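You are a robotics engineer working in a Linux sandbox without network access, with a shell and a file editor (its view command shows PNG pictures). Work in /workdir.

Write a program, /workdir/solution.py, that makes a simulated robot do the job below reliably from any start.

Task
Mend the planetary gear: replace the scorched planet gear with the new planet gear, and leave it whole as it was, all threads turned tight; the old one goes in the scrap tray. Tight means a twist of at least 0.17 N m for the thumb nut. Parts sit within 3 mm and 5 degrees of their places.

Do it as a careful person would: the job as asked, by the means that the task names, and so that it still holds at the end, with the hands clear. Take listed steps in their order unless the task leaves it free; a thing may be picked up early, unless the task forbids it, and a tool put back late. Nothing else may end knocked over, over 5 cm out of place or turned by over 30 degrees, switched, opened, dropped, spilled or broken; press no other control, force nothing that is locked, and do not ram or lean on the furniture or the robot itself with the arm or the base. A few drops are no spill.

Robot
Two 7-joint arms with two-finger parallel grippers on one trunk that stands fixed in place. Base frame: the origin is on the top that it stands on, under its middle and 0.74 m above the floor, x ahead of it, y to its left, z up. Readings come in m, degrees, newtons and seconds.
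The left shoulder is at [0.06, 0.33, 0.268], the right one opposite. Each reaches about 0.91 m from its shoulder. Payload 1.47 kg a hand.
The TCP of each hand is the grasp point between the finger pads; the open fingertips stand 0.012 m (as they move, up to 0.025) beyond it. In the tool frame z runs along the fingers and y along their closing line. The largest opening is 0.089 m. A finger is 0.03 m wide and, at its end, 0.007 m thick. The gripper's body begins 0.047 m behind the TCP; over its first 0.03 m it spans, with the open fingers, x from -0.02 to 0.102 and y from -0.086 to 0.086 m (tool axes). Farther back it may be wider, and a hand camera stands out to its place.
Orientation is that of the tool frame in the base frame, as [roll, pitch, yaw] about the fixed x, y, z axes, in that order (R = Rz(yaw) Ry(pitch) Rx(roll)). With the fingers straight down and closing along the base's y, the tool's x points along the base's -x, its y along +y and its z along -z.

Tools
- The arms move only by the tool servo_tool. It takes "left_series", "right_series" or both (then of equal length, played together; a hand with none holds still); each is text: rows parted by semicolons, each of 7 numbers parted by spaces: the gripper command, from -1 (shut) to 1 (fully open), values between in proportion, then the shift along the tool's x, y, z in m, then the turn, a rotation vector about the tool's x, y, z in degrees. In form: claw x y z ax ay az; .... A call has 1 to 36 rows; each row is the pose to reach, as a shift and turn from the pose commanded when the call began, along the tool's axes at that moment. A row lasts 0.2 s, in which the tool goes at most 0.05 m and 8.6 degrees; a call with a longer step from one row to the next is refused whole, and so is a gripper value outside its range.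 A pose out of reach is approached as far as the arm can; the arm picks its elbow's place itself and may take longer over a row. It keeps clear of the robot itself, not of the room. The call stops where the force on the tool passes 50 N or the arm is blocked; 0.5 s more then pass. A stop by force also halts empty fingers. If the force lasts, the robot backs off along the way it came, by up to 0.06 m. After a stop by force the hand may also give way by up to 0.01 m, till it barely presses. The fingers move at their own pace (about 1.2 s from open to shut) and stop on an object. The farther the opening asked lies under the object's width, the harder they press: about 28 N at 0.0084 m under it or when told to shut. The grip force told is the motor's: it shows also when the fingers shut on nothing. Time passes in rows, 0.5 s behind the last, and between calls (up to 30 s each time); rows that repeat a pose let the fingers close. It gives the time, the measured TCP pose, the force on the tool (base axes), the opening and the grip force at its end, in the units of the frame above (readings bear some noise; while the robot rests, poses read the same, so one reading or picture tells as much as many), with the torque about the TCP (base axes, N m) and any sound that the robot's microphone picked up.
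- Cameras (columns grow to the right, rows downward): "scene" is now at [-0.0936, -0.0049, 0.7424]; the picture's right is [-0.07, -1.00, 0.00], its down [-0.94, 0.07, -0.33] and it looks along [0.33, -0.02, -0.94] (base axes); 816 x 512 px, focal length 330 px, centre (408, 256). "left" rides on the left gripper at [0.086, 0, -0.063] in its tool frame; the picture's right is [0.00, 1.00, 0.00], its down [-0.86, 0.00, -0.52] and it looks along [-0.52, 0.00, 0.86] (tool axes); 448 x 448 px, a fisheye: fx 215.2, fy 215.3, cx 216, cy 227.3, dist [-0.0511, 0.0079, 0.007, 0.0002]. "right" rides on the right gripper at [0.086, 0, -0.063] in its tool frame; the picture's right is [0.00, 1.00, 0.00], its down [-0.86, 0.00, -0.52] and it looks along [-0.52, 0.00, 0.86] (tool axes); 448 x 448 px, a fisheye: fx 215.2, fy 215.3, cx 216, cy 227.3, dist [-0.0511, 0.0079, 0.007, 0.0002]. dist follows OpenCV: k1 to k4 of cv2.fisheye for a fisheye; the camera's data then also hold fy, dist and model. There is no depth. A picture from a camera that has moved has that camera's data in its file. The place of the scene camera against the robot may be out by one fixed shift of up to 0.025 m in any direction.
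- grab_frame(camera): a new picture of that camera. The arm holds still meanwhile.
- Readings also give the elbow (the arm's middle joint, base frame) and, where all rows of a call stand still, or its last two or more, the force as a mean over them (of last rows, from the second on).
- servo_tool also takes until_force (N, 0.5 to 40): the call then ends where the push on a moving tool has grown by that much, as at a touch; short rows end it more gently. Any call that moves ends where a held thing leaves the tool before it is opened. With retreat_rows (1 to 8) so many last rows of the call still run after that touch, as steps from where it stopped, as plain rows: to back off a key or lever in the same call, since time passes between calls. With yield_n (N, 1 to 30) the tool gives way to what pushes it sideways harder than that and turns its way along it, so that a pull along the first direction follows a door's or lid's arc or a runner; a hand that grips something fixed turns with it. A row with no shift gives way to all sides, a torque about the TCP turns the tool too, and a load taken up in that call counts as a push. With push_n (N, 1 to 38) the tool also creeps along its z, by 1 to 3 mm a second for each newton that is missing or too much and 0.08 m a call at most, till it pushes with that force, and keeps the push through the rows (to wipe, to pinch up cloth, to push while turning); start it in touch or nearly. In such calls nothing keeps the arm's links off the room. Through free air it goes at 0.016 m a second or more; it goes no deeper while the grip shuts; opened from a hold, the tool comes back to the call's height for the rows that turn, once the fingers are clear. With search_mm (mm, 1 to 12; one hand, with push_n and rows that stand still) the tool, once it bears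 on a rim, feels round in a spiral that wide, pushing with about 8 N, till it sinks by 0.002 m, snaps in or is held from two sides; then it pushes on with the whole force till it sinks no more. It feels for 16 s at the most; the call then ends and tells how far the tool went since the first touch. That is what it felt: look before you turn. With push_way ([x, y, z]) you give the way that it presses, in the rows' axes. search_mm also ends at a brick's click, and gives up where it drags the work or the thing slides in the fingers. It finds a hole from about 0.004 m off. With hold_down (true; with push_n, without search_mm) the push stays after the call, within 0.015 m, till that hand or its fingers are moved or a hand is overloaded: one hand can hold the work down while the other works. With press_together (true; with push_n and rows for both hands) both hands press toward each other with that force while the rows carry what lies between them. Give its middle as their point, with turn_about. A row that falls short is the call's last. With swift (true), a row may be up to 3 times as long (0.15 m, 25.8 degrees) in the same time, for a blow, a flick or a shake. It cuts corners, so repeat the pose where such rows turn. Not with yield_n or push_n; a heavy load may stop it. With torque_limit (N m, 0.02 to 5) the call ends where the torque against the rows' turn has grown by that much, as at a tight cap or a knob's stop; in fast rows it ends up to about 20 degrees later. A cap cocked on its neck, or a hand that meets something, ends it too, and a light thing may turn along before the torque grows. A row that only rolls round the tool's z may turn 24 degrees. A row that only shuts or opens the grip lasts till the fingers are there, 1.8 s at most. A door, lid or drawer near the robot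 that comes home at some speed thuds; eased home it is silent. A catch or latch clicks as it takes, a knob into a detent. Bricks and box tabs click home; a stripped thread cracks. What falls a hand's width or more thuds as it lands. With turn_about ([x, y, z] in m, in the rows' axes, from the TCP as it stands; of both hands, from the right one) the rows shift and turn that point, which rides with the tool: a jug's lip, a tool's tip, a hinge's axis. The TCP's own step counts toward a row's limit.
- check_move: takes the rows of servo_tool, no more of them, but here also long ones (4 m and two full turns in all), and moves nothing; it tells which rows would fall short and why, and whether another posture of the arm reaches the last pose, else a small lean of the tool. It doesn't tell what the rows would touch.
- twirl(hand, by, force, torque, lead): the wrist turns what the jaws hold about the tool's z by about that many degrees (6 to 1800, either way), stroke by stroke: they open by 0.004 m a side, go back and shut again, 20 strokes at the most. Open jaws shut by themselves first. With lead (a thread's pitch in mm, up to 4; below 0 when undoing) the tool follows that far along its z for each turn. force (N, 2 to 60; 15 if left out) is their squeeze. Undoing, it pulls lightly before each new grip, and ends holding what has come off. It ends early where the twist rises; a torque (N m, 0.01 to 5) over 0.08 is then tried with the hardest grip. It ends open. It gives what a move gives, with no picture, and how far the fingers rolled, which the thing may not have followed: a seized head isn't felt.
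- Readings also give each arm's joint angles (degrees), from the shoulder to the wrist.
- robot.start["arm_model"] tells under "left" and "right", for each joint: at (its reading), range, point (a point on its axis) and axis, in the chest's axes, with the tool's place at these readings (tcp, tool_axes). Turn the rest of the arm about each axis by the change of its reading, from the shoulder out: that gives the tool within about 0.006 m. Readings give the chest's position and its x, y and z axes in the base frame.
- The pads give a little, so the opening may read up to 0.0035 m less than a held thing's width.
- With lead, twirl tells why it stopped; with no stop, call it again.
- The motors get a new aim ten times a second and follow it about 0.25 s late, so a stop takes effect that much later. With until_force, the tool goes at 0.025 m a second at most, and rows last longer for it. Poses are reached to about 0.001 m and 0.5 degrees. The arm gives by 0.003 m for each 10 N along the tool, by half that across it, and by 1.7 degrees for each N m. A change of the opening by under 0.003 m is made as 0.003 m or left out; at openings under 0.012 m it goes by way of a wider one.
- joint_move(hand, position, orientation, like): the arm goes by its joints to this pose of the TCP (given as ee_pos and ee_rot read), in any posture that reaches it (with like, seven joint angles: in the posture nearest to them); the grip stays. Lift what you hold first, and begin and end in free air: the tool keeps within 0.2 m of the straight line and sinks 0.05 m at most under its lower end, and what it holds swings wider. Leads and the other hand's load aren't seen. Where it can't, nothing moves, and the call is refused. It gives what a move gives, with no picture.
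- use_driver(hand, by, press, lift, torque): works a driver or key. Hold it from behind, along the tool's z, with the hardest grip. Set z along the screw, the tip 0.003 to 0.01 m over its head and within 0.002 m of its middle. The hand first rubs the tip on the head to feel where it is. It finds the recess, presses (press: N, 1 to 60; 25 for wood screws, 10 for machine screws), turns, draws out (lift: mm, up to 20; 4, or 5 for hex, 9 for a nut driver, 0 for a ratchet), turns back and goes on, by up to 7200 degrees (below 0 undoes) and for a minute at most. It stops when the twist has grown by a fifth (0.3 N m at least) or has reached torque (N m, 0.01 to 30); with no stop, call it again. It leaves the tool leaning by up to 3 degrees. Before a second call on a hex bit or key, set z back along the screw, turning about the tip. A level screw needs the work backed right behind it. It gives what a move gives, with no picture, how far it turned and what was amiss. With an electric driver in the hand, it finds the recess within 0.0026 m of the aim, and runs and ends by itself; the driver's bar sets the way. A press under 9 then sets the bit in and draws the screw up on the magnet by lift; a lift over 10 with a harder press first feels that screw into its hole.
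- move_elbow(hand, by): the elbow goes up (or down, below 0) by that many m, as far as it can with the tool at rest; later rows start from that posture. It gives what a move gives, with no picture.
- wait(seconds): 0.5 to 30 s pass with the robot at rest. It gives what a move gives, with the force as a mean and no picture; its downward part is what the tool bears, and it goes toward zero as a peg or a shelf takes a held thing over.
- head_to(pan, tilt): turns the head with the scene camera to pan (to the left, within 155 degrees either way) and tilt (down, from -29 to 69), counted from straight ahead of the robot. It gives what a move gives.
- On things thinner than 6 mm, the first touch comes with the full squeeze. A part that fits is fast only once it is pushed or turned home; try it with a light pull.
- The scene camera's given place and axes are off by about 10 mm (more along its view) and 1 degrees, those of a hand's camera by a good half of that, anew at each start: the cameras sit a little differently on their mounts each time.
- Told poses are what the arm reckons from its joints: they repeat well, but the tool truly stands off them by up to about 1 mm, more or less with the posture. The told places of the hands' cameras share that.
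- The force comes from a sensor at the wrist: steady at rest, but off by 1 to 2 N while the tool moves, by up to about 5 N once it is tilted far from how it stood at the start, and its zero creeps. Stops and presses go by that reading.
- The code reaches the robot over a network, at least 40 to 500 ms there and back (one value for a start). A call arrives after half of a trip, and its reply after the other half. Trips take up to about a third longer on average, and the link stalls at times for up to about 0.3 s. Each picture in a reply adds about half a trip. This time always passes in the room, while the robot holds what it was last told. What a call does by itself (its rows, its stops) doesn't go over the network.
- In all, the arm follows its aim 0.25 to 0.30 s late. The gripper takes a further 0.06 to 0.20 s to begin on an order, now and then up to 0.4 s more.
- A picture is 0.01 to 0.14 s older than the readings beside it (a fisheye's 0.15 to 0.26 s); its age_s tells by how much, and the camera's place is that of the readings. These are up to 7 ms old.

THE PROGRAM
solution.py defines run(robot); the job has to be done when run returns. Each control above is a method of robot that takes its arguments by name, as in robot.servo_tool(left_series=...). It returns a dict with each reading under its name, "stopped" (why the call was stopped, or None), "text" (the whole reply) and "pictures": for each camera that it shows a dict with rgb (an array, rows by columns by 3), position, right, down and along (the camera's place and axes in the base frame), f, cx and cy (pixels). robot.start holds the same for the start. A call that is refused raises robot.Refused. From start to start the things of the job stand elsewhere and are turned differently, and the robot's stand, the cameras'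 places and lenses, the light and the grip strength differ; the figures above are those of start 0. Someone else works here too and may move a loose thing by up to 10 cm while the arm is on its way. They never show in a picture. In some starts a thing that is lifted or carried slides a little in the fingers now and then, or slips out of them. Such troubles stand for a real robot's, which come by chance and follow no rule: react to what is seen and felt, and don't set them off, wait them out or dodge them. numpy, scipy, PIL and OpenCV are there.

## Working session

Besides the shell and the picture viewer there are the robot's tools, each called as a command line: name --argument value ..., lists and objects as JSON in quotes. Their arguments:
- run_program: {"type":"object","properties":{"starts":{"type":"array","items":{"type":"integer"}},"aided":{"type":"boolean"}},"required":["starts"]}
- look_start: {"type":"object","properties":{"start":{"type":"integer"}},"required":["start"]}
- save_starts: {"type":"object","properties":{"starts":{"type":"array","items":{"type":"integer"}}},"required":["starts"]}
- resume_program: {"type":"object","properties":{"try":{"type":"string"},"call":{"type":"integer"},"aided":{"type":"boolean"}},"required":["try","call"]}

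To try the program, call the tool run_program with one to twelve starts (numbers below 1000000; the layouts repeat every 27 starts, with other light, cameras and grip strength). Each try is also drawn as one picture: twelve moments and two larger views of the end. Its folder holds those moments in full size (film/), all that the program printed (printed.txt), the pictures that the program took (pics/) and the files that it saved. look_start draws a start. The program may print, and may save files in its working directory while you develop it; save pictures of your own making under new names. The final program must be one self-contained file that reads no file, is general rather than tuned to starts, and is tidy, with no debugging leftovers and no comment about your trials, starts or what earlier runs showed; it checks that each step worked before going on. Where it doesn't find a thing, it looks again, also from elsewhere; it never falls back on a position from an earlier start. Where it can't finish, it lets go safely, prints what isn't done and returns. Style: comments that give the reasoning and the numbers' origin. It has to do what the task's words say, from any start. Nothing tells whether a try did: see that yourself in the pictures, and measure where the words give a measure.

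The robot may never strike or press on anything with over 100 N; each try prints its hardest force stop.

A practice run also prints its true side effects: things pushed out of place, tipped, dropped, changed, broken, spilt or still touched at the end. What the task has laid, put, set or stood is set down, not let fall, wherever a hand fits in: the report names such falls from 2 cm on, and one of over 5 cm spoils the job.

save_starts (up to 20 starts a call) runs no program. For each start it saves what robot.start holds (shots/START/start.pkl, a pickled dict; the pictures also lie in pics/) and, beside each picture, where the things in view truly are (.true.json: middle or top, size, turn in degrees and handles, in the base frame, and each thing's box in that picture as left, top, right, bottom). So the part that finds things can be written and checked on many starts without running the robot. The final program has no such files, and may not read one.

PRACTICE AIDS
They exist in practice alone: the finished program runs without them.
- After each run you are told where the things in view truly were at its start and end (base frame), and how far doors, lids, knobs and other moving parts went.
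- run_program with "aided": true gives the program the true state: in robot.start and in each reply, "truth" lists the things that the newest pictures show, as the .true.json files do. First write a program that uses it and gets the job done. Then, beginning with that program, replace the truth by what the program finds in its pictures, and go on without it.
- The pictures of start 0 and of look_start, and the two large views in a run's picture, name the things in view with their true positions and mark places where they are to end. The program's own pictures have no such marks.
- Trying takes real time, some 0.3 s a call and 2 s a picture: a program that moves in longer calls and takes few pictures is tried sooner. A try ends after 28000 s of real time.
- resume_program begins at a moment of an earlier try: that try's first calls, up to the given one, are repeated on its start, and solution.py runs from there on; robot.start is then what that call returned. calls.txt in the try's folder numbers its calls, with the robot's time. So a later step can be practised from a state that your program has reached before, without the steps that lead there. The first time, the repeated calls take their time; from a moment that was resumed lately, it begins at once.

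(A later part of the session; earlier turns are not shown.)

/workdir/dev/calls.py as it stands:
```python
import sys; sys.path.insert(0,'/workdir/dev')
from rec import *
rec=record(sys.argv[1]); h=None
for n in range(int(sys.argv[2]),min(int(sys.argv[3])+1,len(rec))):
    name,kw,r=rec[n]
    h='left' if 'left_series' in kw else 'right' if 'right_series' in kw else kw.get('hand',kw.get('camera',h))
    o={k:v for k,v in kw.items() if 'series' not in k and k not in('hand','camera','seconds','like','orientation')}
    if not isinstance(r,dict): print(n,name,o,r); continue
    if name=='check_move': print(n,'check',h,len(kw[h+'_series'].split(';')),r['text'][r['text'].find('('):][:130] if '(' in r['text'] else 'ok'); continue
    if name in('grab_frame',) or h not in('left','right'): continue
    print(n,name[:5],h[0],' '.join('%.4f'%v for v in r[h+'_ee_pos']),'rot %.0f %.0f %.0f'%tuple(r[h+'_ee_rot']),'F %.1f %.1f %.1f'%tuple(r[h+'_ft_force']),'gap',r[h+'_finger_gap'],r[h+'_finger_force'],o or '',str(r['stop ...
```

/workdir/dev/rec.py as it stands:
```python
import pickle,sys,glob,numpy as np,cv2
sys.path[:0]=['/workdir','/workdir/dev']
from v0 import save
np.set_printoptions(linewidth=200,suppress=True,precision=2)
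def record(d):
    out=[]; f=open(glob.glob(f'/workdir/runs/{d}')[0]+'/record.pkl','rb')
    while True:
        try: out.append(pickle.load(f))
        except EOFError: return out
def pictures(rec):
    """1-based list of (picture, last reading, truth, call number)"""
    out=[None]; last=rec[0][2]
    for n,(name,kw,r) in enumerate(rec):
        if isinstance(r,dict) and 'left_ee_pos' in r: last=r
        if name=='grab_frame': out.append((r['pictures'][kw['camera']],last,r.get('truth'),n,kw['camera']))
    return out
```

```bash
cd /workdir && cat dev/inject.py; cat dev/lie.py dev/lie_test.py; grep -h "FALLEN" runs/02[2-6]_*/log.txt | cut -c1-120 | awk '{$1="";$2="";$3="";print}' | sort | head -90
```

```text
# dev only: let go of the load in mid-carry, to practise getting it back
_follow, _init = Arm.follow, Job.__init__
_J = {}
def _new_init(self, robot):
    _init(self, robot)
    _J.update(job=self, rng=np.random.default_rng(SEED + int(abs(robot.start['pictures']['scene']['position'][0]) * 1e7) % 100000), count={})
def _new_follow(self, path, opening=None):
    job, rng = _J['job'], _J['rng']
    if job.hold is not None and len(path) > 6 and length(path[-1][:2] - path[0][:2]) > 0.03:
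        name = job.hold.part.kind.name
        if _J['count'].get(name, 0) < DROPS.get(name, 0) and rng.random() < CHANCE:
            _J['count'][name] = _J['count'].get(name, 0) + 1
            k = int(rng.integers(1, len(path) - 2))
            first = max(k - 8, 0)
            _follow(self, path[:first], opening)
            wide = float(self.read('finger_gap')) + 0.008
            note('INJECT', name, k, len(path), path[k])
            self.play([(SHUT, at) for at in path[first:k]] + [(wide, at) for at in path[k:k + 3]] + [(wide, path[k + 2])])
            self.fingers(SHUT)
            return _follow(self, path[k + 2:], opening)
    return _follow(self, path, opening)
Arm.follow, Job.__init__ = _new_follow, _new_init
_retrieve_note = Job.locate
def _locate(self, part):
    names = {WHEEL: 'hand wheel', NUT: 'thumb nut', CARRIER: 'planet carrier', OLD: 'scorched planet gear', NEW: 'planet gear'}
    try:
        return _retrieve_note(self, part)
    finally:
        others = [m for k, m in self.others(part) if k is part.kind]
        note('TRUE', [(np.array(t['centre']), t['tilt']) for t in self.arm.reply.get('truth', []) if t['name'] == names[part.kind]
                      and all(length(np.array(t['centre']) - o) > 0.006 for o in others)])
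Job.locate = _locate
_fit = Job.fit
def _short_fit(self, part):
    if part.kind.name not in SKIP:
        _fit(self, part)
Job.fit = _short_fit
def solid(kind):
    """The corners of a part's convex pieces, counted from its middle."""
    def drum(centres, radius, *levels):
        rim = radius * unit(np.arange(0, 360, 20 * len(centres)))
        return [(*xy, z - kind.height / 2) for z in levels for centre in centres for xy in centre + rim]

    arms = [drum([0, STUD_RADIUS * unit(angle)], ARM_HALF, 0, kind.waist) for angle in (0, 120, 240)]
    return np.array([drum([0], *piece) for piece in kind.stack] + (arms if kind is CARRIER else []))


def match_solid(views, kind, places, turns, coarse):
    """The place and turn at which a part's outlines best cover its colour, and how much of them it fills."""
    near = places.mean((0, 1))
    reach = (places - near)[..., 0].max()
    step = max(reach / 25, kind.radius / RES)
    xy = grid(near, kind.radius + 0.015 + 1.5 * reach, step)
    half = round((kind.radius + 0.016) / step)

    def shadow(view, pieces):
        image = np.zeros((2 * half + 1,) * 2, np.uint8)
        for piece in (view.cast(near + pieces, near[2]) - near[:2]) / step + half:
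            cv2.fillConvexPoly(image, cv2.convexHull((8 * piece[:, ::-1]).astype(np.int32)), 1, shift=3)
        return image

    seen = [(view, EVID(view, xy, near[2], kind), np.log(view.sample(xy, near[2]).mean(-1) + 8),
             ((view.cast(places, near[2]) - xy[0, 0]) / step)[..., ::-1].astype(np.float32)) for view in views]
    pieces, circle, best = solid(kind), np.c_[unit(np.arange(0, 360, 20)), np.zeros(18)], (-np.inf, None, None, 0)
    for turn in turns:
        axes = turn.as_matrix()
        points, fill, bore, area = pieces @ axes.T, 0, 0, 0
        for view, colour, brightness, cells in seen:
            shape = shadow(view, points)
            kernel = shape.astype(np.float32)
            if coarse:
                band = ndimage.binary_dilation(shape, iterations=round(0.009 / step)) & ~ndimage.binary_dilation(shape)
                kernel -= band * (shape.sum() / band.sum())
            elif kind.bore:
                facing = axes[:, 2] @ (view.place - near) / length(view.place - near)
                mouth, face = (shadow(view, (circle * r + [0, 0, np.sign(facing) * kind.height / 2])[None] @ axes.T)
                               for r in (kind.bore, kind.bore + 0.0035))
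                contrast = correlate(brightness, (face - mouth) / max((face - mouth).sum(), 1) - mouth / mouth.sum())
                bore += cv2.remap(contrast.clip(max=CLIP), cells, None, cv2.INTER_LINEAR) * mouth.sum()
            fill += cv2.remap(correlate(colour, kernel), cells, None, cv2.INTER_LINEAR)
            area += shape.sum()
        # Nothing lies below the mat.
        score = np.where(places[..., 2] + points[..., 2].min() < -0.001, -np.inf, fill + W * bore)
        if score.max() > best[0]:
            best = score.max(), places.reshape(-1, 3)[score.argmax()], turn, fill.flat[score.argmax()] / area
    return best[1:]


def box(middle, reach, step, levels):
    return np.concatenate([np.dstack([xy, np.full(xy.shape[:2], z)]) for xy in [grid(middle, reach, step)] for z in levels])


def attitudes(kind, step):
    """Turns that cover all the ways a part may lie."""
    return [Rotation.from_euler('ZYZ', [way, tilt, spin - way], degrees=True)
            for tilt in range(0, 61 if kind is CARRIER else 181, step)
            for way in np.linspace(0, 360, 1 + int(360 / step * math.sin(math.radians(tilt))), endpoint=False)
            for spin in (range(0, 120, 15) if kind is CARRIER else [0])]


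def find_lying(views, kind, near):
    place, turn, share0 = match_solid(views, kind, box(near, 0.08, 0.004, np.arange(0.011, 0.08, 0.004)), attitudes(kind, 30), BAND)
    place, turn, share = match_solid(views, kind, box(place, 0.01, 0.002, place[2] + np.arange(-0.014, 0.015, 0.002)), attitudes(kind, 20), 0)
    for step in (10, 5):
        turns = [Rotation.from_rotvec(np.array(by) * step, degrees=True) * turn for by in itertools.product((-1, 0, 1), repeat=3)]
        place, turn, share = match_solid(views, kind, box(place, 0.004, 0.001, place[2] + np.arange(-0.005, 0.006, 0.001)), turns, 0)
    return place, turn, share, share0
import sys,time,itertools; sys.path.insert(0,'/workdir/dev')
from fallen import mkview,save,pickle
import main as M
from main import *
LAST=[]
M.note=lambda *a: LAST.append(a)
KINDS={k.name:k for k in (WHEEL,NUT,CARRIER,NEW,OLD)}
TN={'hand wheel':WHEEL,'thumb nut':NUT,'planet carrier':CARRIER,'scorched planet gear':OLD,'planet gear':NEW}
if __name__=='__main__':
    S=pickle.load(open('/workdir/dev/samples.pkl','rb')); name=sys.argv[1]; ims=[]
    rng=np.random.default_rng(0)
    for s in [s for s in S if s['name']==name and len(s['pics'])>3]:
        kind=KINDS[name]; c0=s['t'][:3]
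        if kind is NUT and c0[2]>0.013: continue
        views=[mkview(s,*p) for p in s['pics'][1:4]]; t0=time.time()
        for t in s['truth']:
            k=TN.get(t['name']); c=np.array(t.get('centre',[0,0,0]))
            if k and k is not CARRIER and length(c-c0)>0.003 and (k is kind or {k,kind}<={NEW,CARRIER}):
                for v in views:
                    for piece in solid(k): v.hide(piece*1.1+c)
            if t['name']=='scrap tray' and kind is WHEEL:
                for v in views: v.hide(drum([c[:2]],0.078,0,0.024))
        if kind is NUT:
            for v in views: v.hide(np.array([(*(s['centre']+0.092*np.array([a,b])),z) for a in(-1,1) for b in(-1,1) for z in(0,0.014)]))
        near=c0[:2]+rng.uniform(-.03,.03,2); no=lambda p:np.zeros(p.shape[:2],bool)
        find_lying(views,kind,near,no); _,_,c,ax,con,fill=LAST[-1]; t1=time.time()-t0
        # the same with the part itself barred, to see what a false find scores
        find_lying(views,kind,near,lambda p:length(p[...,:2]-c0[:2])<2*kind.radius+0.01); f=LAST[-1]
        print('r%3d z%2d tilt%3d | err'%(length(s['t'][:2]-s['centre'])*1e3,s['t'][2]*1e3,s['t'][3]),np.round((c-c0)*1e3),'tilt %3d con %.2f fill %.2f %.1fs | false %.2f %.2f'%(np.degrees(np.arccos(np.clip(ax[2],-1,1))),con,fill,t1,f[4],f[5]))
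   FALLEN carrier [0.1305 0.0780 0.0200] [0.0831 0.0907 1.0]
   FALLEN carrier [0.1649 0.0677 0.0520] [0.4995 0.6 0.6]
   FALLEN carrier [0.2124 -0.0063 0.0450] [0.2563 -0.1690 1.0]
   FALLEN carrier [0.2298 -0.1169 0.0280] [0.2132 -0.1845 1.0]
   FALLEN carrier [0.2354 -0.0900 0.0100] [0.0000 0.0000 1.0]
   FALLEN carrier [0.2446 0.0484 0.0220] [0.2588 0.0000 1.0]
   FALLEN carrier [0.2475 -0.0791 0.0280] [0.2595 0.0807 1.0]
   FALLEN carrier [0.2516 -0.0395 0.0240] [0.4312 -0.0495 0.9]
   FALLEN carrier [0.2571 0.0653 0.0140] [-0.0038 0.0870 1.0]
   FALLEN carrier [0.2580 0.1012 0.0140] [0.0000 0.0000 1.0]
   FALLEN carrier [0.2596 -0.0823 0.0260] [0.3192 0.0846 0.9]
   FALLEN hand wheel [0.1342 -0.1367 0.0160] [-0.8 -0.2895 0.6]
   FALLEN hand wheel [0.1818 0.0327 0.0760] [-0.4577 -0.0921 0.9]
   FALLEN hand wheel [0.1909 -0.1319 0.0160] [0.0000 -0.0000 -1.0]
   FALLEN hand wheel [0.2028 -0.1381 0.0160] [0.7 -0.5 0.6]
   FALLEN hand wheel [0.2081 -0.1013 0.0160] [-0.0000 -0.8 0.6]
   FALLEN hand wheel [0.2237 -0.1052 0.0120] [0.0000 0.0000 1.0]
   FALLEN hand wheel [0.2999 -0.0394 0.0130] [-0.0870 0.0870 1.0]
   FALLEN hand wheel [0.3923 -0.0882 0.0160] [0.8 -0.2595 0.6]
   FALLEN new planet [0.2065 0.0383 0.0360] [0.2393 0.3286 0.9]
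   FALLEN new planet [0.2551 0.0256 0.0200] [0.2473 -0.0849 1.0]
   FALLEN scorched planet [0.0840 -0.0861 0.0140] [0.1708 -0.0302 1.0]
   FALLEN scorched planet [0.1257 -0.0665 0.0220] [0.0309 -0.2460 1.0]
   FALLEN scorched planet [0.1391 -0.0806 0.0180] [0.0549 -0.0877 1.0]
   FALLEN scorched planet [0.1441 -0.0756 0.0200] [0.1359 -0.1596 1.0]
   FALLEN scorched planet [0.1849 0.0998 0.0120] [0.0000 -0.0872 1.0]
   FALLEN scorched planet [0.1883 0.0608 0.0260] [-0.0107 0.6 0.8]
   FALLEN scorched planet [0.1903 0.0839 0.0130] [0.0907 0.0831 1.0]
   FALLEN scorched planet [0.2084 0.0792 0.0180] [0.0906 0.2407 1.0]
   FALLEN scorched planet [0.2511 0.0422 0.0180] [0.2539 0.0497 1.0]
   FALLEN thumb nut [0.1973 -0.1462 0.0110] [-0.1683 -1.0 0.0185]
   FALLEN thumb nut [0.2171 -0.1042 0.0110] [0.0000 0.0000 1.0]
   FALLEN thumb nut [0.2192 -0.1059 0.0110] [0.0831 -0.0907 1.0]
   FALLEN thumb nut [0.2365 -0.0973 0.0110] [0.9 0.3054 0.2195]
   FALLEN thumb nut [0.2548 -0.2101 0.0110] [0.5 -0.8 0.0000]
   FALLEN thumb nut [0.2640 0.0429 0.0110] [-0.9 -0.3168 -0.1592]
   FALLEN thumb nut [0.2720 -0.1291 0.0110] [-0.7 0.7 0.0000]
   FALLEN thumb nut [0.2850 0.0470 0.0110] [-0.1687 1.0 0.0110]
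   FALLEN thumb nut [0.2878 0.0040 0.0110] [0.0000 -0.0000 -1.0]
   FALLEN thumb nut [0.2910 0.0761 0.0110] [0.0000 0.0000 1.0]
   FALLEN thumb nut [0.2918 0.1160 0.0110] [0.0870 -0.0870 1.0]
   FALLEN thumb nut [0.2922 -0.0369 0.0110] [0.0000 0.0000 1.0]
   FALLEN thumb nut [0.2931 0.1271 0.0110] [0.0000 0.0000 1.0]
   FALLEN thumb nut [0.2962 -0.0391 0.0110] [-0.4780 0.9 -0.0451]
   FALLEN thumb nut [0.2974 -0.0076 0.0110] [-0.4800 0.9 0.0000]
   FALLEN thumb nut [0.2974 -0.0076 0.0110] [-0.5 0.8 0.0000]
   FALLEN thumb nut [0.2974 -0.0076 0.0110] [-0.6 0.8 0.0000]
   FALLEN thumb nut [0.2974 -0.0076 0.0110] [-0.6 0.8 0.0000]
   FALLEN thumb nut [0.2974 -0.0076 0.0110] [-0.6 0.8 0.0000]
   FALLEN thumb nut [0.2974 -0.0076 0.0110] [-0.6 0.8 0.0000]
   FALLEN thumb nut [0.2984 -0.0076 0.0110] [-0.5 0.8 0.0000]
   FALLEN thumb nut [0.2984 -0.0076 0.0110] [-0.6 0.8 0.0000]
   FALLEN thumb nut [0.3243 0.0488 0.0110] [0.0900 0.0910 -1.0]
```

```bash
cd /workdir && sed -n '/^class View/,/^def solid/p' main.py
```

```text
class View:
    """A picture that can be sampled at points of the room.

    mount corrects the told camera: a shift and a rotation vector, both in its own axes.
    mat is the mat's hue in this camera. Colours count from it, which cancels the colour cast.
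    """

    def __init__(self, picture, mount=np.zeros(6), mat=None):
        self.picture, self.mat = picture, mat
        self.rgb = picture['rgb'].astype(np.float32)
        self.told_place = np.array(picture['position'], float)
        self.told_axes = np.array([picture[k] for k in ('right', 'down', 'along')], float).T
        self.place, self.axes = self.mounted(mount)
        # A fisheye's corners are black.
        self.clear = ndimage.minimum_filter(cv2.blur(self.rgb.max(-1), (5, 5)), 5) > 7

    def mounted(self, mount):
        return (self.told_place + self.told_axes @ mount[:3],
                self.told_axes @ Rotation.from_rotvec(mount[3:6]).as_matrix())

    def rays(self, xy, z):
        """Directions to the points, in the camera's axes."""
        z = np.broadcast_to(z, xy.shape[:-1])[..., None]
        return (np.concatenate([xy, z], -1) - self.place) @ self.axes

    def pixels(self, xy, z):
        ray, picture = self.rays(xy, z), self.picture
        if picture.get('model') == 'fisheye':
            off = length(ray[..., :2]) + 1e-12
            angle = np.arctan2(off, ray[..., 2])
            scale = angle * np.polyval([*picture['dist'][::-1], 1], angle ** 2) / off
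        else:
            scale = 1 / np.maximum(ray[..., 2], 1e-3)
        focal = [picture['f'], picture.get('fy', picture['f'])]
        return (ray[..., :2] * scale[..., None] * focal + [picture['cx'], picture['cy']]).astype(np.float32)

    def cast(self, points, z):
        """Where the camera's rays through these points meet the level z."""
        rays = points - self.place
        return self.place[:2] + rays[..., :2] * (z - self.place[2]) / rays[..., 2:]

    def hide(self, points):
        """Count what lies behind the hull of these points as unseen."""
        hull = cv2.convexHull(self.pixels(points[:, :2], points[:, 2])).round().astype(np.int32)
        self.clear &= cv2.fillConvexPoly(np.ones(self.clear.shape, np.uint8), hull, 0) > 0

    def sample(self, xy, z):
        return cv2.remap(self.rgb, self.pixels(xy, z), None, cv2.INTER_CUBIC).clip(0)

    def sees(self, xy, z):
        return cv2.remap(self.clear.astype(np.uint8), self.pixels(xy, z), None, cv2.INTER_NEAREST) > 0

    def learn_mat(self, centre):
        """Take the commonest hue round the gear's base plate (0.09 to its sides) for the mat's."""
        xy = grid(centre, 0.19, 0.003)
        hues = hue(self.sample(xy, 0))[self.sees(xy, 0) & (length(xy - centre) > 0.12)]
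        guesses = hues[::len(hues) // 200 + 1]
        near = length(guesses[:, None] - hues) < 0.05
        self.mat = hues[near[near.sum(1).argmax()]].mean(0)

    def mat_level(self):
        """How bright the mat is over the whole picture."""
        rgb = cv2.resize(self.rgb, None, fx=0.25, fy=0.25, interpolation=cv2.INTER_AREA)
        mat = length(hue(rgb) - self.mat) < 0.12
        return np.median(rgb[..., 1][mat]) if mat.any() else rgb.mean()

    def masks(self, xy, z):
        """What the points of a patch look like.

        Counted from the green mat, whose own hue scatters by 0.04, anything grey lies at about
        (0.24, 0.15), the brown planet at (0.7, -0.25), and red at 0.7 or more with blue above 0.
        """
        rgb, seen = cv2.GaussianBlur(self.sample(xy, z), (0, 0), 0.7), self.sees(xy, z)
        tint = hue(rgb) - self.mat
        red, blue = tint[..., 0], tint[..., 1]
        mat = seen & (length(tint) < 0.12)
        light = rgb[..., 1] / (np.median(rgb[..., 1][mat]) if mat.mean() > 0.1 else self.mat_level())
        grey = ~mat & (length(tint - [0.24, 0.15]) < 0.22)
        return {'seen': seen, 'mat': mat, 'steel': grey & (light > 0.7), 'white': grey & (light > 0.95),
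                'black': grey & (light < 1.05), 'shade': light < 0.6,
                'red': (red > 0.55) & (blue > 0),
                'brown': (red > 0.45) & (red < 1.1) & (blue < 0) & (blue > -0.7)}


def hue(rgb):
    """Red and blue against green, as logarithms; the 8 grey levels tame the grain of dark places."""
    level = np.log(rgb + 8)
    return level[..., [0, 2]] - level[..., [1]]


def blueness(rgb):
    return rgb[..., 2] - rgb[..., 0]


def redness(rgb):
    return rgb[..., 0] - rgb[..., 1]


def darkness(rgb):
    return -rgb.mean(-1)


def stencil(outline, band):
    """A kernel that gives the mean inside an outline less the mean in a band round it.

    outline holds each point's distance from it, below 0 inside.
    """
    inside, round_it = outline < 0, (outline > band[0]) & (outline < band[1])
    return (inside / inside.sum() - round_it / round_it.sum()).astype(np.float32)


def correlate(image, kernel):
    return cv2.filter2D(image.astype(np.float32), -1, kernel, borderType=cv2.BORDER_CONSTANT)


def edge_points(view, centre, z, radius, slack, signal, angles):
    """Where signal falls most steeply outward, along spokes; and how steeply."""
    step, margin = 0.0002, 10
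    reach = round(slack / step) + margin
    radii = radius + np.arange(-reach, reach + 1) * step
    spokes = unit(angles)
    profile = signal(view.sample(centre + spokes[:, None] * radii[:, None], z))
    fall = -ndimage.gaussian_filter1d(profile, 2.5, axis=1, order=1)
    rows, peak = np.arange(len(spokes)), fall[:, margin:-margin].argmax(1) + margin
    before, top, after = (fall[rows, peak + k] for k in (-1, 0, 1))
    between = np.clip(0.5 * (after - before) / (2 * top - before - after + 1e-9), -1, 1)
    return centre + spokes * (radii[peak] + step * between)[:, None], top


def fit_circle(view, centre, z, radius, signal, angles=np.arange(0, 360, 6)):
    """Centre, radius and scatter of a round edge that lies within 2 mm of the guess."""
    design = np.c_[unit(angles), np.ones(len(angles))]
    for slack in (0.002, 0.0014, 0.001):
        points, steep = edge_points(view, centre, z, radius, slack, signal, angles)
        radii, miss = length(points - centre), np.zeros(len(angles))
        for _ in range(5):
            weight = np.clip(steep / (np.median(steep) + 1e-9), 0.01, 1) / np.hypot(1, miss / 0.0003)
            fit = np.linalg.lstsq(design * weight[:, None], radii * weight, rcond=None)[0]
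            miss = radii - design @ fit
        centre, radius = centre + fit[:2], max(fit[2], 0.002)
    return centre, radius, np.median(abs(miss))


def phase(values, angles, order):
    """Azimuth of one of `order` evenly spaced peaks, and their strength against the values' spread."""
    wave = np.mean((values - values.mean()) * np.exp(1j * order * np.radians(angles)))
    return np.degrees(np.angle(wave)) / order, abs(wave) / (values.std() + 1e-9)


def round_trip(view, centre, z, radii):
    """The azimuths at which a ring is in sight, and its colour there."""
    angles = np.arange(0, 360, 0.5)
    xy = centre + unit(angles)[:, None] * np.linspace(*radii, 6)[:, None]
    seen = view.sees(xy, z).all(1)
    return angles[seen], view.sample(xy, z).mean(1)[seen]


def find_ring(view, near, within):
    """Centre and apparent radius of the blue ring gear, or None."""
    step = 0.001 if within < 0.1 else 0.002
    xy = grid(near, within + 0.1, step)
    rgb = view.sample(xy, RING_TOP)
    blue = blueness(rgb) / (rgb.mean(-1) + 20)
    # The ring is bluer than the band round it by about half its brightness; half of that will do.
    radii, best = length(grid((0, 0), 0.095, step)), (0.25, None)
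    # An uncalibrated camera's height is out by up to 7 %, and the ring's size with it.
    for radius in RING_RADIUS + np.arange(-0.006, 0.007, 0.003):
        score = correlate(blue, stencil(np.where(radii < radius - 0.007, 1, radii - radius), (0.002, 0.008)))
        score[length(xy - near) > within] = 0
        if score.max() > best[0]:
            best = score.max(), (xy.reshape(-1, 2)[score.argmax()], radius)
    return best[1]


def fit_mount(pictures, near):
    """The hand camera's mount and the ring's centre, from pictures of the ring at varied poses."""
    fit = np.array([0, 0, 0, 0, 0, 0, *near, RING_RADIUS])
    angles = np.arange(0, 360, 2)
    for first in (True, False, False):
        sightings = []
        for picture in pictures:
            view = View(picture, fit[:6])
            ring = find_ring(view, near, 0.03) if first else (fit[6:8], fit[8])
            if ring is None:
                continue
            points, steep = edge_points(view, ring[0], RING_TOP, ring[1], 0.003 if first else 0.0015,
                                        blueness, angles)
            # Where the ring's outer wall faces the camera, it would be taken for the top's edge.
            sheer = ((view.place[:2] - points) * unit(angles)).sum(1) < 0
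            sightings.append((view, view.rays(points[sheer & (steep > 0.5 * np.percentile(steep, 70))], RING_TOP)))
        if len(sightings) < 5:
            raise Trouble('the hand camera does not see the ring gear')

        def misses(guess):
            parts = []
            for view, rays in sightings:
                place, axes = view.mounted(guess)
                rays = rays @ axes.T
                points = place[:2] + rays[:, :2] * (RING_TOP - place[2]) / rays[:, 2:]
                parts.append((length(points - guess[6:8]) - guess[8]) / 0.0003)
            # The told spread of the mount keeps the fit from wandering where pictures say little.
            return np.concatenate(parts + [guess[:3] / 0.003, guess[3:6] / 0.005,
                                           (guess[8:] - RING_RADIUS) / 0.00005])

        fit = least_squares(misses, fit, loss='soft_l1', x_scale='jac').x
    if np.median(abs(misses(fit))) > 1.5:
        raise Trouble('the pictures of the ring gear do not agree')
    return fit[:6], fit[6:8]


def find_top(view, kind, near, foot, within=0.004):
    """The middle of a part's top face, to about 0.2 mm, or None if no such face is there."""
    z = foot + kind.height
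    if kind.bore:
        step = 0.0004
        xy = grid(near, within + kind.bore + 0.004, step)
        kernel = stencil(length(grid((0, 0), kind.bore + 0.003, step)) - kind.bore, (0.0005, 0.003))
        score = correlate(-np.log(view.sample(xy, z).mean(-1) + 8), kernel)
        score[length(xy - near) > within] = 0
        if score.max() < 0.12:  # even a nut's bore is darker than its face by more than that share
            return None
        centre, radius, scatter = fit_circle(view, xy.reshape(-1, 2)[score.argmax()], z, kind.bore, darkness)
        fits = abs(radius - kind.bore) < 0.0007 and scatter < 0.0003
    else:
        # Only the rim's far half stands against the background; the near half borders its wall.
        angles = azimuth(near - view.place[:2]) + np.arange(-100, 101, 4)
        spokes, top = unit(angles), kind.radius - 0.001
        guesses = grid(near, within, 0.001).reshape(-1, 1, 2)
        inner, outer = (redness(view.sample(guesses + spokes * (top + k), z)).mean(1) for k in (-0.001, 0.001))
        if (inner - outer).max() < 20:
            return None
        centre, radius, scatter = fit_circle(view, guesses[(inner - outer).argmax(), 0], z, top, redness, angles)
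        fits = abs(radius - top) < 0.0015 and scatter < 0.0004
    return centre if fits else None


def find_turn(view, kind, centre, foot):
    """Azimuth of a planet's tooth or of a carrier's arm; 0 for a round part; None if they lack."""
    if kind in (NEW, OLD):
        angles, rgb = round_trip(view, centre, foot + TOOTH_TOP, (0.0215, 0.024))
        # Three teeth must be in sight, and a pure wave would have a strength of 0.71.
        turn, strength = phase(rgb[:, 0], angles, TEETH) if len(angles) > 120 else (0, 0)
        return turn if strength > 0.25 else None
    if kind is not CARRIER:
        return 0.0
    # The carrier mirrors its surroundings, so its colour says little. But the colour jumps
    # across an arm's edge and not just inside it: three lines are traced, 2.4 mm apart.
    turns, z, lines = np.arange(0, 360, 0.5), foot + kind.waist, []
    for half in ARM_HALF + np.array([-0.0036, -0.0012, 0.0012]):
        side = np.c_[np.linspace(0.02, 0.044, 9), np.full(9, half)]
        line = np.r_[side, side * [1, -1], [STUD_RADIUS, 0] + half * unit(np.arange(-80, 81, 20))]
        lines.append(centre + np.array([turned(line, turn) for turn in turns]))
    inside, across = length(np.diff([np.log(view.sample(xy, z) + 8) for xy in lines], axis=0)).clip(0, 0.3) / 0.3
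    seen = view.sees(lines[2], z).reshape(3, len(turns) // 3, -1)
    score = ((across - inside).reshape(seen.shape) * seen).sum((0, 2)) / (seen.sum((0, 2)) + 3)
    score = ndimage.gaussian_filter1d(score, 2, mode='wrap')
    return turns[score.argmax()] if score.max() > 0.22 else None


def outline(kind, xy, turn):
    """Distance from a part's widest outline, below 0 inside."""
    if kind is not CARRIER:
        return length(xy) - kind.radius
    arms = [turned(xy, -turn - 120 * k) for k in range(3)]
    return np.min([np.hypot(a[..., 0] - a[..., 0].clip(0, STUD_RADIUS), a[..., 1]) for a in arms], 0) - ARM_HALF


def find_shapes(view, kind, near, within, foot=0.0):
    """Places that show a part's colour in its outline, the likeliest first."""
    step = 0.002
    xy = grid(near, within + kind.radius + 0.03, step)
    masks = view.masks(xy, foot + kind.waist)
    patch = grid((0, 0), kind.radius + 0.02, step)
    # The band begins 5 mm out, as the part's wall and hub reach beyond the outline when seen aslant.
    score = np.max([correlate(masks[kind.colour] & masks['seen'], stencil(outline(kind, patch, turn), (0.005, 0.016)))
                    for turn in (range(0, 120, 8) if kind is CARRIER else [0])], 0)
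    score = cv2.GaussianBlur(score, (0, 0), 1)
    # Mat all round tells a part from a picture of one in the leaflet.
    band = (length(patch) > kind.radius + 0.005) & (length(patch) < kind.radius + 0.02)
    on_mat = correlate(masks['mat'], (band / band.sum()).astype(np.float32))
    peaks = ((score == ndimage.maximum_filter(score, 11)) & (score > 0.45) & (on_mat > 0.3)
             & (length(xy - near) < within))
    return list(xy[peaks][np.argsort(-(score + on_mat)[peaks])])


def find_loose(view, kind, near, within, foot=0.0):
    """Middle and turn of each part of a kind that stands upright in view, the nearest first."""
    found = []
    for place in find_shapes(view, kind, near, within, foot):
        centre = find_top(view, kind, place, foot, 0.006)
        if centre is None:
            continue
        # A nut on its head shows a bore as well, but no wide face round it.
        face = centre + unit(np.arange(0, 360, 10))[:, None] * np.linspace(0.007, 0.01, 4)[:, None]
        if kind is NUT and view.masks(face, foot + kind.height)['black'].mean() < 0.8:
            continue
        if (turn := find_turn(view, kind, centre, foot)) is not None:
            found.append((centre, turn))
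    return sorted(found, key=lambda part: length(part[0] - near))


def drum(centres, radius, *levels):
    """Corners of the prism round the circles about these centres."""
    rim = radius * unit(np.arange(0, 360, 20 * len(centres)))
    return np.array([(*xy, z) for z in levels for centre in centres for xy in centre + rim])


@functools.lru_cache
def solid(kind):
```

```bash
cd /workdir && python - <<'E'
import sys; sys.path.insert(0,'dev')
from rec import *
rec=record('030_start62')
for n in (263,270,274,278,282,283,284,286,287,289):
    r=rec[n][2]; print(n,r['left_elbow'],r['left_joint angles'])
for n in range(292,330,3):
    name,kw,r=rec[n]
    if name=='check_move': print(n,r['text'][r['text'].find('('):][:100])
E
python dev/calls.py 030_start62 1552 1582 | cut -c1-170; cat dev/drop_test2.py | head -60; cat dev/samples.py dev/fallen.py | head -50
```

```text
263 [0.0098, 0.1401, 0.4911] [115.6, 33.7, -45.2, 114.2, 33.2, 45.8, 118.4]
270 [0.0749, 0.2811, 0.5611] [127.4, -0.5, -52.1, 133.7, -0.5, 46.7, -4.3]
274 [0.0751, 0.2821, 0.561] [121.3, -0.5, -46.0, 133.9, -0.6, 46.4, 75.9]
278 [0.0751, 0.2821, 0.561] [115.6, -0.7, -40.3, 134.0, -0.6, 46.4, 155.9]
282 [0.1009, 0.3342, 0.5628] [105.9, -9.8, -47.6, 153.0, -99.5, -2.9, 82.2]
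283 [0.1651, 0.3461, 0.546] [141.9, -18.8, -87.7, 147.2, -125.8, -6.3, 86.6]
284 [0.2711, 0.3492, 0.4773] [161.4, -41.1, -109.5, 147.9, -138.9, 13.9, 85.1]
286 [0.1652, 0.348, 0.546] [140.9, -19.1, -87.2, 148.0, -123.1, -5.9, 83.2]
287 [-0.0239, 0.116, 0.4571] [124.2, 47.6, -76.6, 108.7, -129.2, -68.0, 118.7]
289 [-0.028, 0.1091, 0.4472] [124.3, 50.4, -78.5, 105.6, -127.6, -71.3, 129.1]
292 (row 8: the arm would meet the robot's body; short by 0.0 m and 3.0 degrees; another posture of the 
295 (row 14: the arm would meet the robot's body; short by 0.0 m and 9.0 degrees; another posture of the
298 (row 8: the arm would meet the robot's body; short by 0.0 m and 3.0 degrees; another posture of the 
301 (row 10: the arm would meet the robot's body; short by 0.0 m and 4.0 degrees; another posture of the
304 (row 9: the arm would meet the robot's body; short by 0.002 m and 5.0 degrees; another posture of th
307 (row 14: the arm would meet the robot's body; short by 0.0 m and 9.0 degrees; another posture of the
310 (row 8: the arm would meet the robot's body; short by 0.0 m and 3.0 degrees; another posture of the 
313 (row 12: the arm would meet the robot's body; short by 0.0 m and 5.0 degrees; another posture of the
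316 (row 8: the arm would meet the robot's body; short by 0.0 m and 6.0 degrees; another posture of the 
319 (row 13: the arm would meet the robot's body; short by 0.0 m and 5.0 degrees; another posture of the
322 (row 8: the arm would meet the robot's body; short by 0.0 m and 5.0 degrees; another posture of the 
325 (row 10: the arm would meet the robot's body; short by 0.0 m and 7.0 degrees; another posture of the
328 (row 9: the arm would meet the robot's body; short by 0.002 m and 10.0 degrees; another posture of t
1552 check right 10 (row 5: joint 4 at its end (1 is at the shoulder); short by 0.002 m and 5.0 degrees; another posture of the arm reaches the last p
1553 check right 13 (row 7: the arm would meet the robot's body; short by 0.0 m and 4.0 degrees; another posture of the arm reaches the last pose)
1554 check right 13 (row 5: joint 4 at its end (1 is at the shoulder); short by 0.0 m and 3.0 degrees; another posture of the arm reaches the last pos
1555 check right 17 ok
1556 servo r 0.1748 -0.0867 0.1252 rot 180 -50 90 F 0.2 -0.3 -0.5 gap 0.058 0.2  
1557 servo r 0.1749 -0.0871 0.0349 rot 180 -50 90 F 0.4 0.2 0.6 gap 0.058 0.4 {'until_force': 3} in row 19 (right hand): the force on the tool changed by as mu
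1558 servo r 0.1741 -0.0868 0.0371 rot 180 -50 90 F 0.3 -0.5 -0.6 gap 0.058 0.0  
1559 servo r 0.1741 -0.0868 0.0373 rot 180 -50 90 F 0.5 -0.5 -0.4 gap 0.05 27.0  
1560 servo r 0.1739 -0.0873 0.0611 rot 180 -50 90 F 0.3 -0.2 -1.0 gap 0.05 26.9 {'until_force': 10} 
1561 check right 17 ok
1562 servo r 0.3091 0.0313 0.0851 rot 180 25 -0 F -0.6 -0.2 -0.2 gap 0.05 26.9  
1563 wait r 0.3093 0.0313 0.0850 rot 180 25 -0 F -0.5 -0.3 -0.6 gap 0.05 26.8  
1565 servo r 0.3094 0.0321 0.0814 rot -180 24 -0 F -0.5 -0.9 0.0 gap 0.05 27.2 {'until_force': 5} in row 3 (right hand): the force on the tool changed by as muc
1566 check right 8 ok
1567 servo r 0.3007 -0.0484 0.0818 rot 180 25 -0 F 0.1 -0.5 -0.9 gap 0.05 26.1  
1568 wait r 0.3010 -0.0481 0.0817 rot 180 25 -0 F 0.4 -0.5 -0.7 gap 0.05 27.6  
1570 servo r 0.3002 -0.0481 0.0587 rot -180 24 -0 F -0.3 -1.1 -0.7 gap 0.05 26.8 {'until_force': 5} in row 6 (right hand): the force on the tool changed by as muc
1571 check right 8 ok
1572 servo r 0.3012 0.0277 0.0823 rot 180 25 -0 F 0.2 -0.8 -0.8 gap 0.05 27.0  
1573 wait r 0.3014 0.0276 0.0821 rot 180 25 -0 F 0.4 -0.8 -0.8 gap 0.05 26.6  
1575 servo r 0.3010 0.0281 0.0635 rot -180 24 -0 F -0.1 -0.7 -0.9 gap 0.05 26.7 {'until_force': 5} in row 6 (right hand): the force on the tool changed by as muc
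1576 check right 8 ok
1577 servo r 0.3003 -0.0484 0.0820 rot -180 25 -0 F 0.1 -0.6 -0.8 gap 0.05 26.9  
1578 wait r 0.3010 -0.0483 0.0822 rot -180 25 -0 F 0.2 -0.4 -0.8 gap 0.05 27.0  
1580 servo r 0.3004 -0.0477 0.0548 rot -180 24 0 F -1.3 -0.7 2.2 gap 0.05 27.0 {'until_force': 5} 
1581 servo r 0.3013 -0.0476 0.0547 rot -180 24 -0 F 0.3 -0.5 -0.4 gap 0.05 27.2 {'until_force': 2} in row 2 (right hand): the force on the tool changed by as muc
1582 servo r 0.3016 -0.0479 0.0545 rot -180 25 0 F -0.8 -0.6 0.4 gap 0.0659 0.0  


def run(robot):
    job = Job(robot)
    job.survey()
    arm = job.arm
    rng = np.random.default_rng(int(abs(robot.start['pictures']['scene']['position'][0]) * 1e7) % 100000)
    note('MOUNT', ' '.join('%.6f' % v for v in [*arm.mount, *arm.centre, *arm.mat, *job.studs]), arm.hand)
    names = {WHEEL: 'hand wheel', NUT: 'thumb nut', CARRIER: 'planet carrier', OLD: 'scorched planet gear', NEW: 'planet gear'}

    def truth(part, near):
        others = [p.place if p.place is not None else job.seat(p) for p in job.parts if p is not part and p.kind is part.kind]
        ts = [t for t in arm.reply['truth'] if t['name'] == names[part.kind] and t['centre'][2] > 0
              and all(length(np.array(t['centre'][:2]) - o) > 0.004 for o in others)
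              and not (part.kind is NEW and any(length(np.array(t['centre']) - [*(arm.centre + STUD_RADIUS * unit(s)), 0.026]) < 0.003 for s in job.studs[1:]))]
        return min(ts, key=lambda t: length(np.array(t['centre'][:2]) - near), default=None)

    def sample(part, xy, move):
        job.above(pose(xy - move * 3, TRAVEL, 0))
        arm.play([(SHUT if i < 1 else 0.07, arm.aim + np.array([*(move * (i + 1)), 0, 0, 0, 0])) for i in range(3)])
        job.hold = None
        arm.fingers(WIDE)
        arm.rise(0.2)
        arm.look()
        arm.reply = robot.wait(seconds=2)
        t = truth(part, xy)
        if t is None:
            note('LOST', part.kind.name)
            return False
        first = _STATE['pic'] + 1
        c = np.array(t['centre'])
        for z, yaw in ((0.14, 0), (0.14, 80), (0.14, -80), (0.115, -40), (0.115, 40)):
            path = arm.route(pose(c + rng.normal(0, 0.005, 3), z + max(c[2] - 0.03, 0), yaw), arm.centre)
            if path is not None:
                arm.follow(path)
                arm.look()
        t = truth(part, c[:2]) or t
        note('SAMPLE', part.kind.name, '|', first, _STATE['pic'], '|', *[float(v) for v in t['centre']], t['tilt'], t['yaw'])
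        part.place = np.array(t['centre'][:2])
        return t

    def regrab(part, t):
        c = np.array(t['centre'])
        if part.kind is CARRIER:
            found = [find_top(arm.look(), CARRIER, c[:2], c[2] - 0.01, 0.016)]
            if found[0] is None:
                return False
            c[:2] = found[0]
        opening = {WHEEL: 0.055, NUT: 0.038}.get(part.kind, 0.046)
        for yaw in (0, 60, -60):
            job.travel(pose(c, TRAVEL + 0.02, yaw), opening)
            arm.touch(c[2] + 0.018, 3, 0.005)
            arm.rise(arm.aim[2] + 0.001)
            gap = arm.fingers(SHUT)
            note('regrab', gap, arm.pose()[2] - 0.025 - c[2])
            if gap > 0.011:
                arm.opening = 1e-6
                arm.play([(1e-6, at) for at in line(arm.aim, pose(arm.aim, TRAVEL, arm.aim[3]), 0.01)])
                if arm.read('finger_gap') > 0.011:
                    return True
import sys; sys.path.insert(0,'/workdir/dev')
from rec import *
def samples():
    out=[]
    for d in sorted(glob.glob('/workdir/runs/020_*')):
        P=None
        for l in open(d+'/log.txt'):
            if 'MOUNT' in l:
                v=l.split('MOUNT')[1].split(); hand=v[-1]; v=np.array(v[:-1],float)
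                rec=record(d.split('/')[-1]); P=pictures(rec)
            if 'SAMPLE' in l:
                name,pics,t=l.split('SAMPLE ')[1].split(' | ')
                a,b=map(int,pics.split()); t=np.array(t.split(),float)
                out.append(dict(run=d.split('/')[-1],name=name,pics=[(P[i][0],P[i][1]) for i in range(a-1,b+1)],truth=P[b][2],t=t,mount=v[:6],centre=v[6:8],mat=v[8:10],studs=v[10:],hand=hand,start=rec[0][2]))
    return out
if __name__=='__main__':
    S=samples(); pickle.dump(S,open('/tmp/samples.pkl','wb'))
    import collections
    for name in sorted({s['name'] for s in S}):
        print(name,' '.join('(%d,%d,%d)'%(np.linalg.norm(s['t'][:2]-s['centre'])*1000,s['t'][2]*1000,s['t'][3]) for s in S if s['name']==name))
import sys,time; sys.path.insert(0,'/workdir/dev')
from rec import *
from main import *
from scipy.optimize import differential_evolution
STACK={}
KINDS={k.name:k for k in STACK}
def mkview(s,pic,last):
    h=s['hand']; place=np.array(last[h+'_ee_pos']); axes=Rotation.from_euler('xyz',last[h+'_ee_rot'],degrees=True).as_matrix()
    st=s['start']; a0=Rotation.from_euler('xyz',st[h+'_ee_rot'],degrees=True).as_matrix()
    lens=(st['pictures'][h]['position']-np.array(st[h+'_ee_pos']))@a0
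    view=View(dict(pic,position=place+axes@lens),s['mount'],s['mat']); half=last[h+'_finger_gap']/2
    for side in (-1,1):
        finger=[(x,side*y,z) for x in(-.02,.02) for z,sp in((.027,.012),(-.04,.05)) for y in(half-.002,half+sp)]
        view.hide(place+np.array(finger)@axes.T)
    view.clear[310:]=False
    return view
def classify(view,rgb,seen):
    tint = hue(rgb) - view.mat
    red, blue = tint[..., 0], tint[..., 1]
    mat = seen & (length(tint) < 0.12)
    light = rgb[..., 1] / (np.median(rgb[..., 1][mat]) if mat.any() else view.rgb.mean())
    grey = ~mat & (length(tint - [0.24, 0.15]) < 0.22)
    return {'seen': seen, 'mat': mat, 'grey': grey,'dark': grey & (light < 1.05), 'light': grey & (light > 1.05),
            'red': (red > 0.55) & (blue > 0),'brown': (red > 0.45) & (red < 1.1) & (blue < 0) & (blue > -0.7)}
def evidence(view,kind):
    rgb=cv2.GaussianBlur(view.rgb,(0,0),1)
    m=classify(view,rgb,view.clear)
    e=m[kind.colour].astype(np.float32)
    if kind.colour in('light','grey'): e=m['light']*0.6+m['grey']*0.4
    return ((e-0.5)*view.clear).astype(np.float32)
```

```bash
cd /workdir && python - <<'E'
import sys; sys.path.insert(0,'dev')
from rec import *
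import numpy as np
J=[]
for d in sorted(glob.glob('runs/029_*')):
    for name,kw,r in record(d.split('/')[-1]):
        if name=='servo_tool' and isinstance(r,dict):
            h='left' if 'left_series' in kw else 'right'
            if r[h+'_ee_pos'][2]<0.2 and abs(abs(r[h+'_ee_rot'][0])-180)<3 and abs(r[h+'_ee_rot'][1])<3: J.append(r[h+'_joint angles']+[r[h+'_elbow'][2]*100])
J=np.array(J); print(np.percentile(J,[0,1,50,99,100],axis=0))
print(record('029_start30')[0][2]['arm_model']['left'].keys() if hasattr(record('029_start30')[0][2]['arm_model']['left'],'keys') else '')
m=record('029_start30')[0][2]['arm_model']['left']; print(str(m)[:900])
E
```

```text
[[ -74.2   -87.5   -90.3    92.1   -77.5    22.5  -156.9    32.18]
 [ -58.17  -49.26  -74.82  104.6   -60.6    23.4   -19.2    45.11]
 [  41.9   -11.     32.    153.9     4.3    37.2    63.6    55.88]
 [ 147.67   43.28  125.55  174.6    49.     62.72  167.11   56.6 ]
 [ 163.4    68.4   146.7   181.2    55.1    90.4   175.     56.62]]
dict_keys(['at', 'range', 'point', 'axis', 'slides', 'tcp', 'tool_axes'])
{'at': [-79.34, 69.27, 120.68, 116.22, -56.6, 105.73, -132.44], 'range': [[-175.0, 175.0], [-116.0, 118.0], [-175.0, 175.0], [-3.0, 181.0], [-175.0, 175.0], [-95.0, 178.0], [-175.0, 175.0]], 'point': [[0.06, 0.33, 0.0], [0.06, 0.33, 0.0], [0.1107, 0.5993, 0.1038], [0.1533, 0.5816, 0.1288], [0.4164, 0.3915, 0.2628], [0.4164, 0.3915, 0.2628], [0.4678, 0.3355, 0.1659]], 'axis': [[0.0, 0.0, -1.0], [-0.9828, 0.1849, 0.0], [-0.173, -0.9191, -0.354], [0.5577, 0.2049, -0.8044], [-0.6519, 0.708, -0.2717], [0.736, 0.677, -0.0017], [0.0009, 0.0016, 1.0]], 'slides': [False, False, False, False, False, False, False], 'tcp': [0.4676, 0.3352, 0.0161], 'tool_axes': [[-1.0, -0.0031, 0.0009], [-0.0031, 1.0, -0.0016], [-0.0009, -0.0016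, -1.0]]}
```

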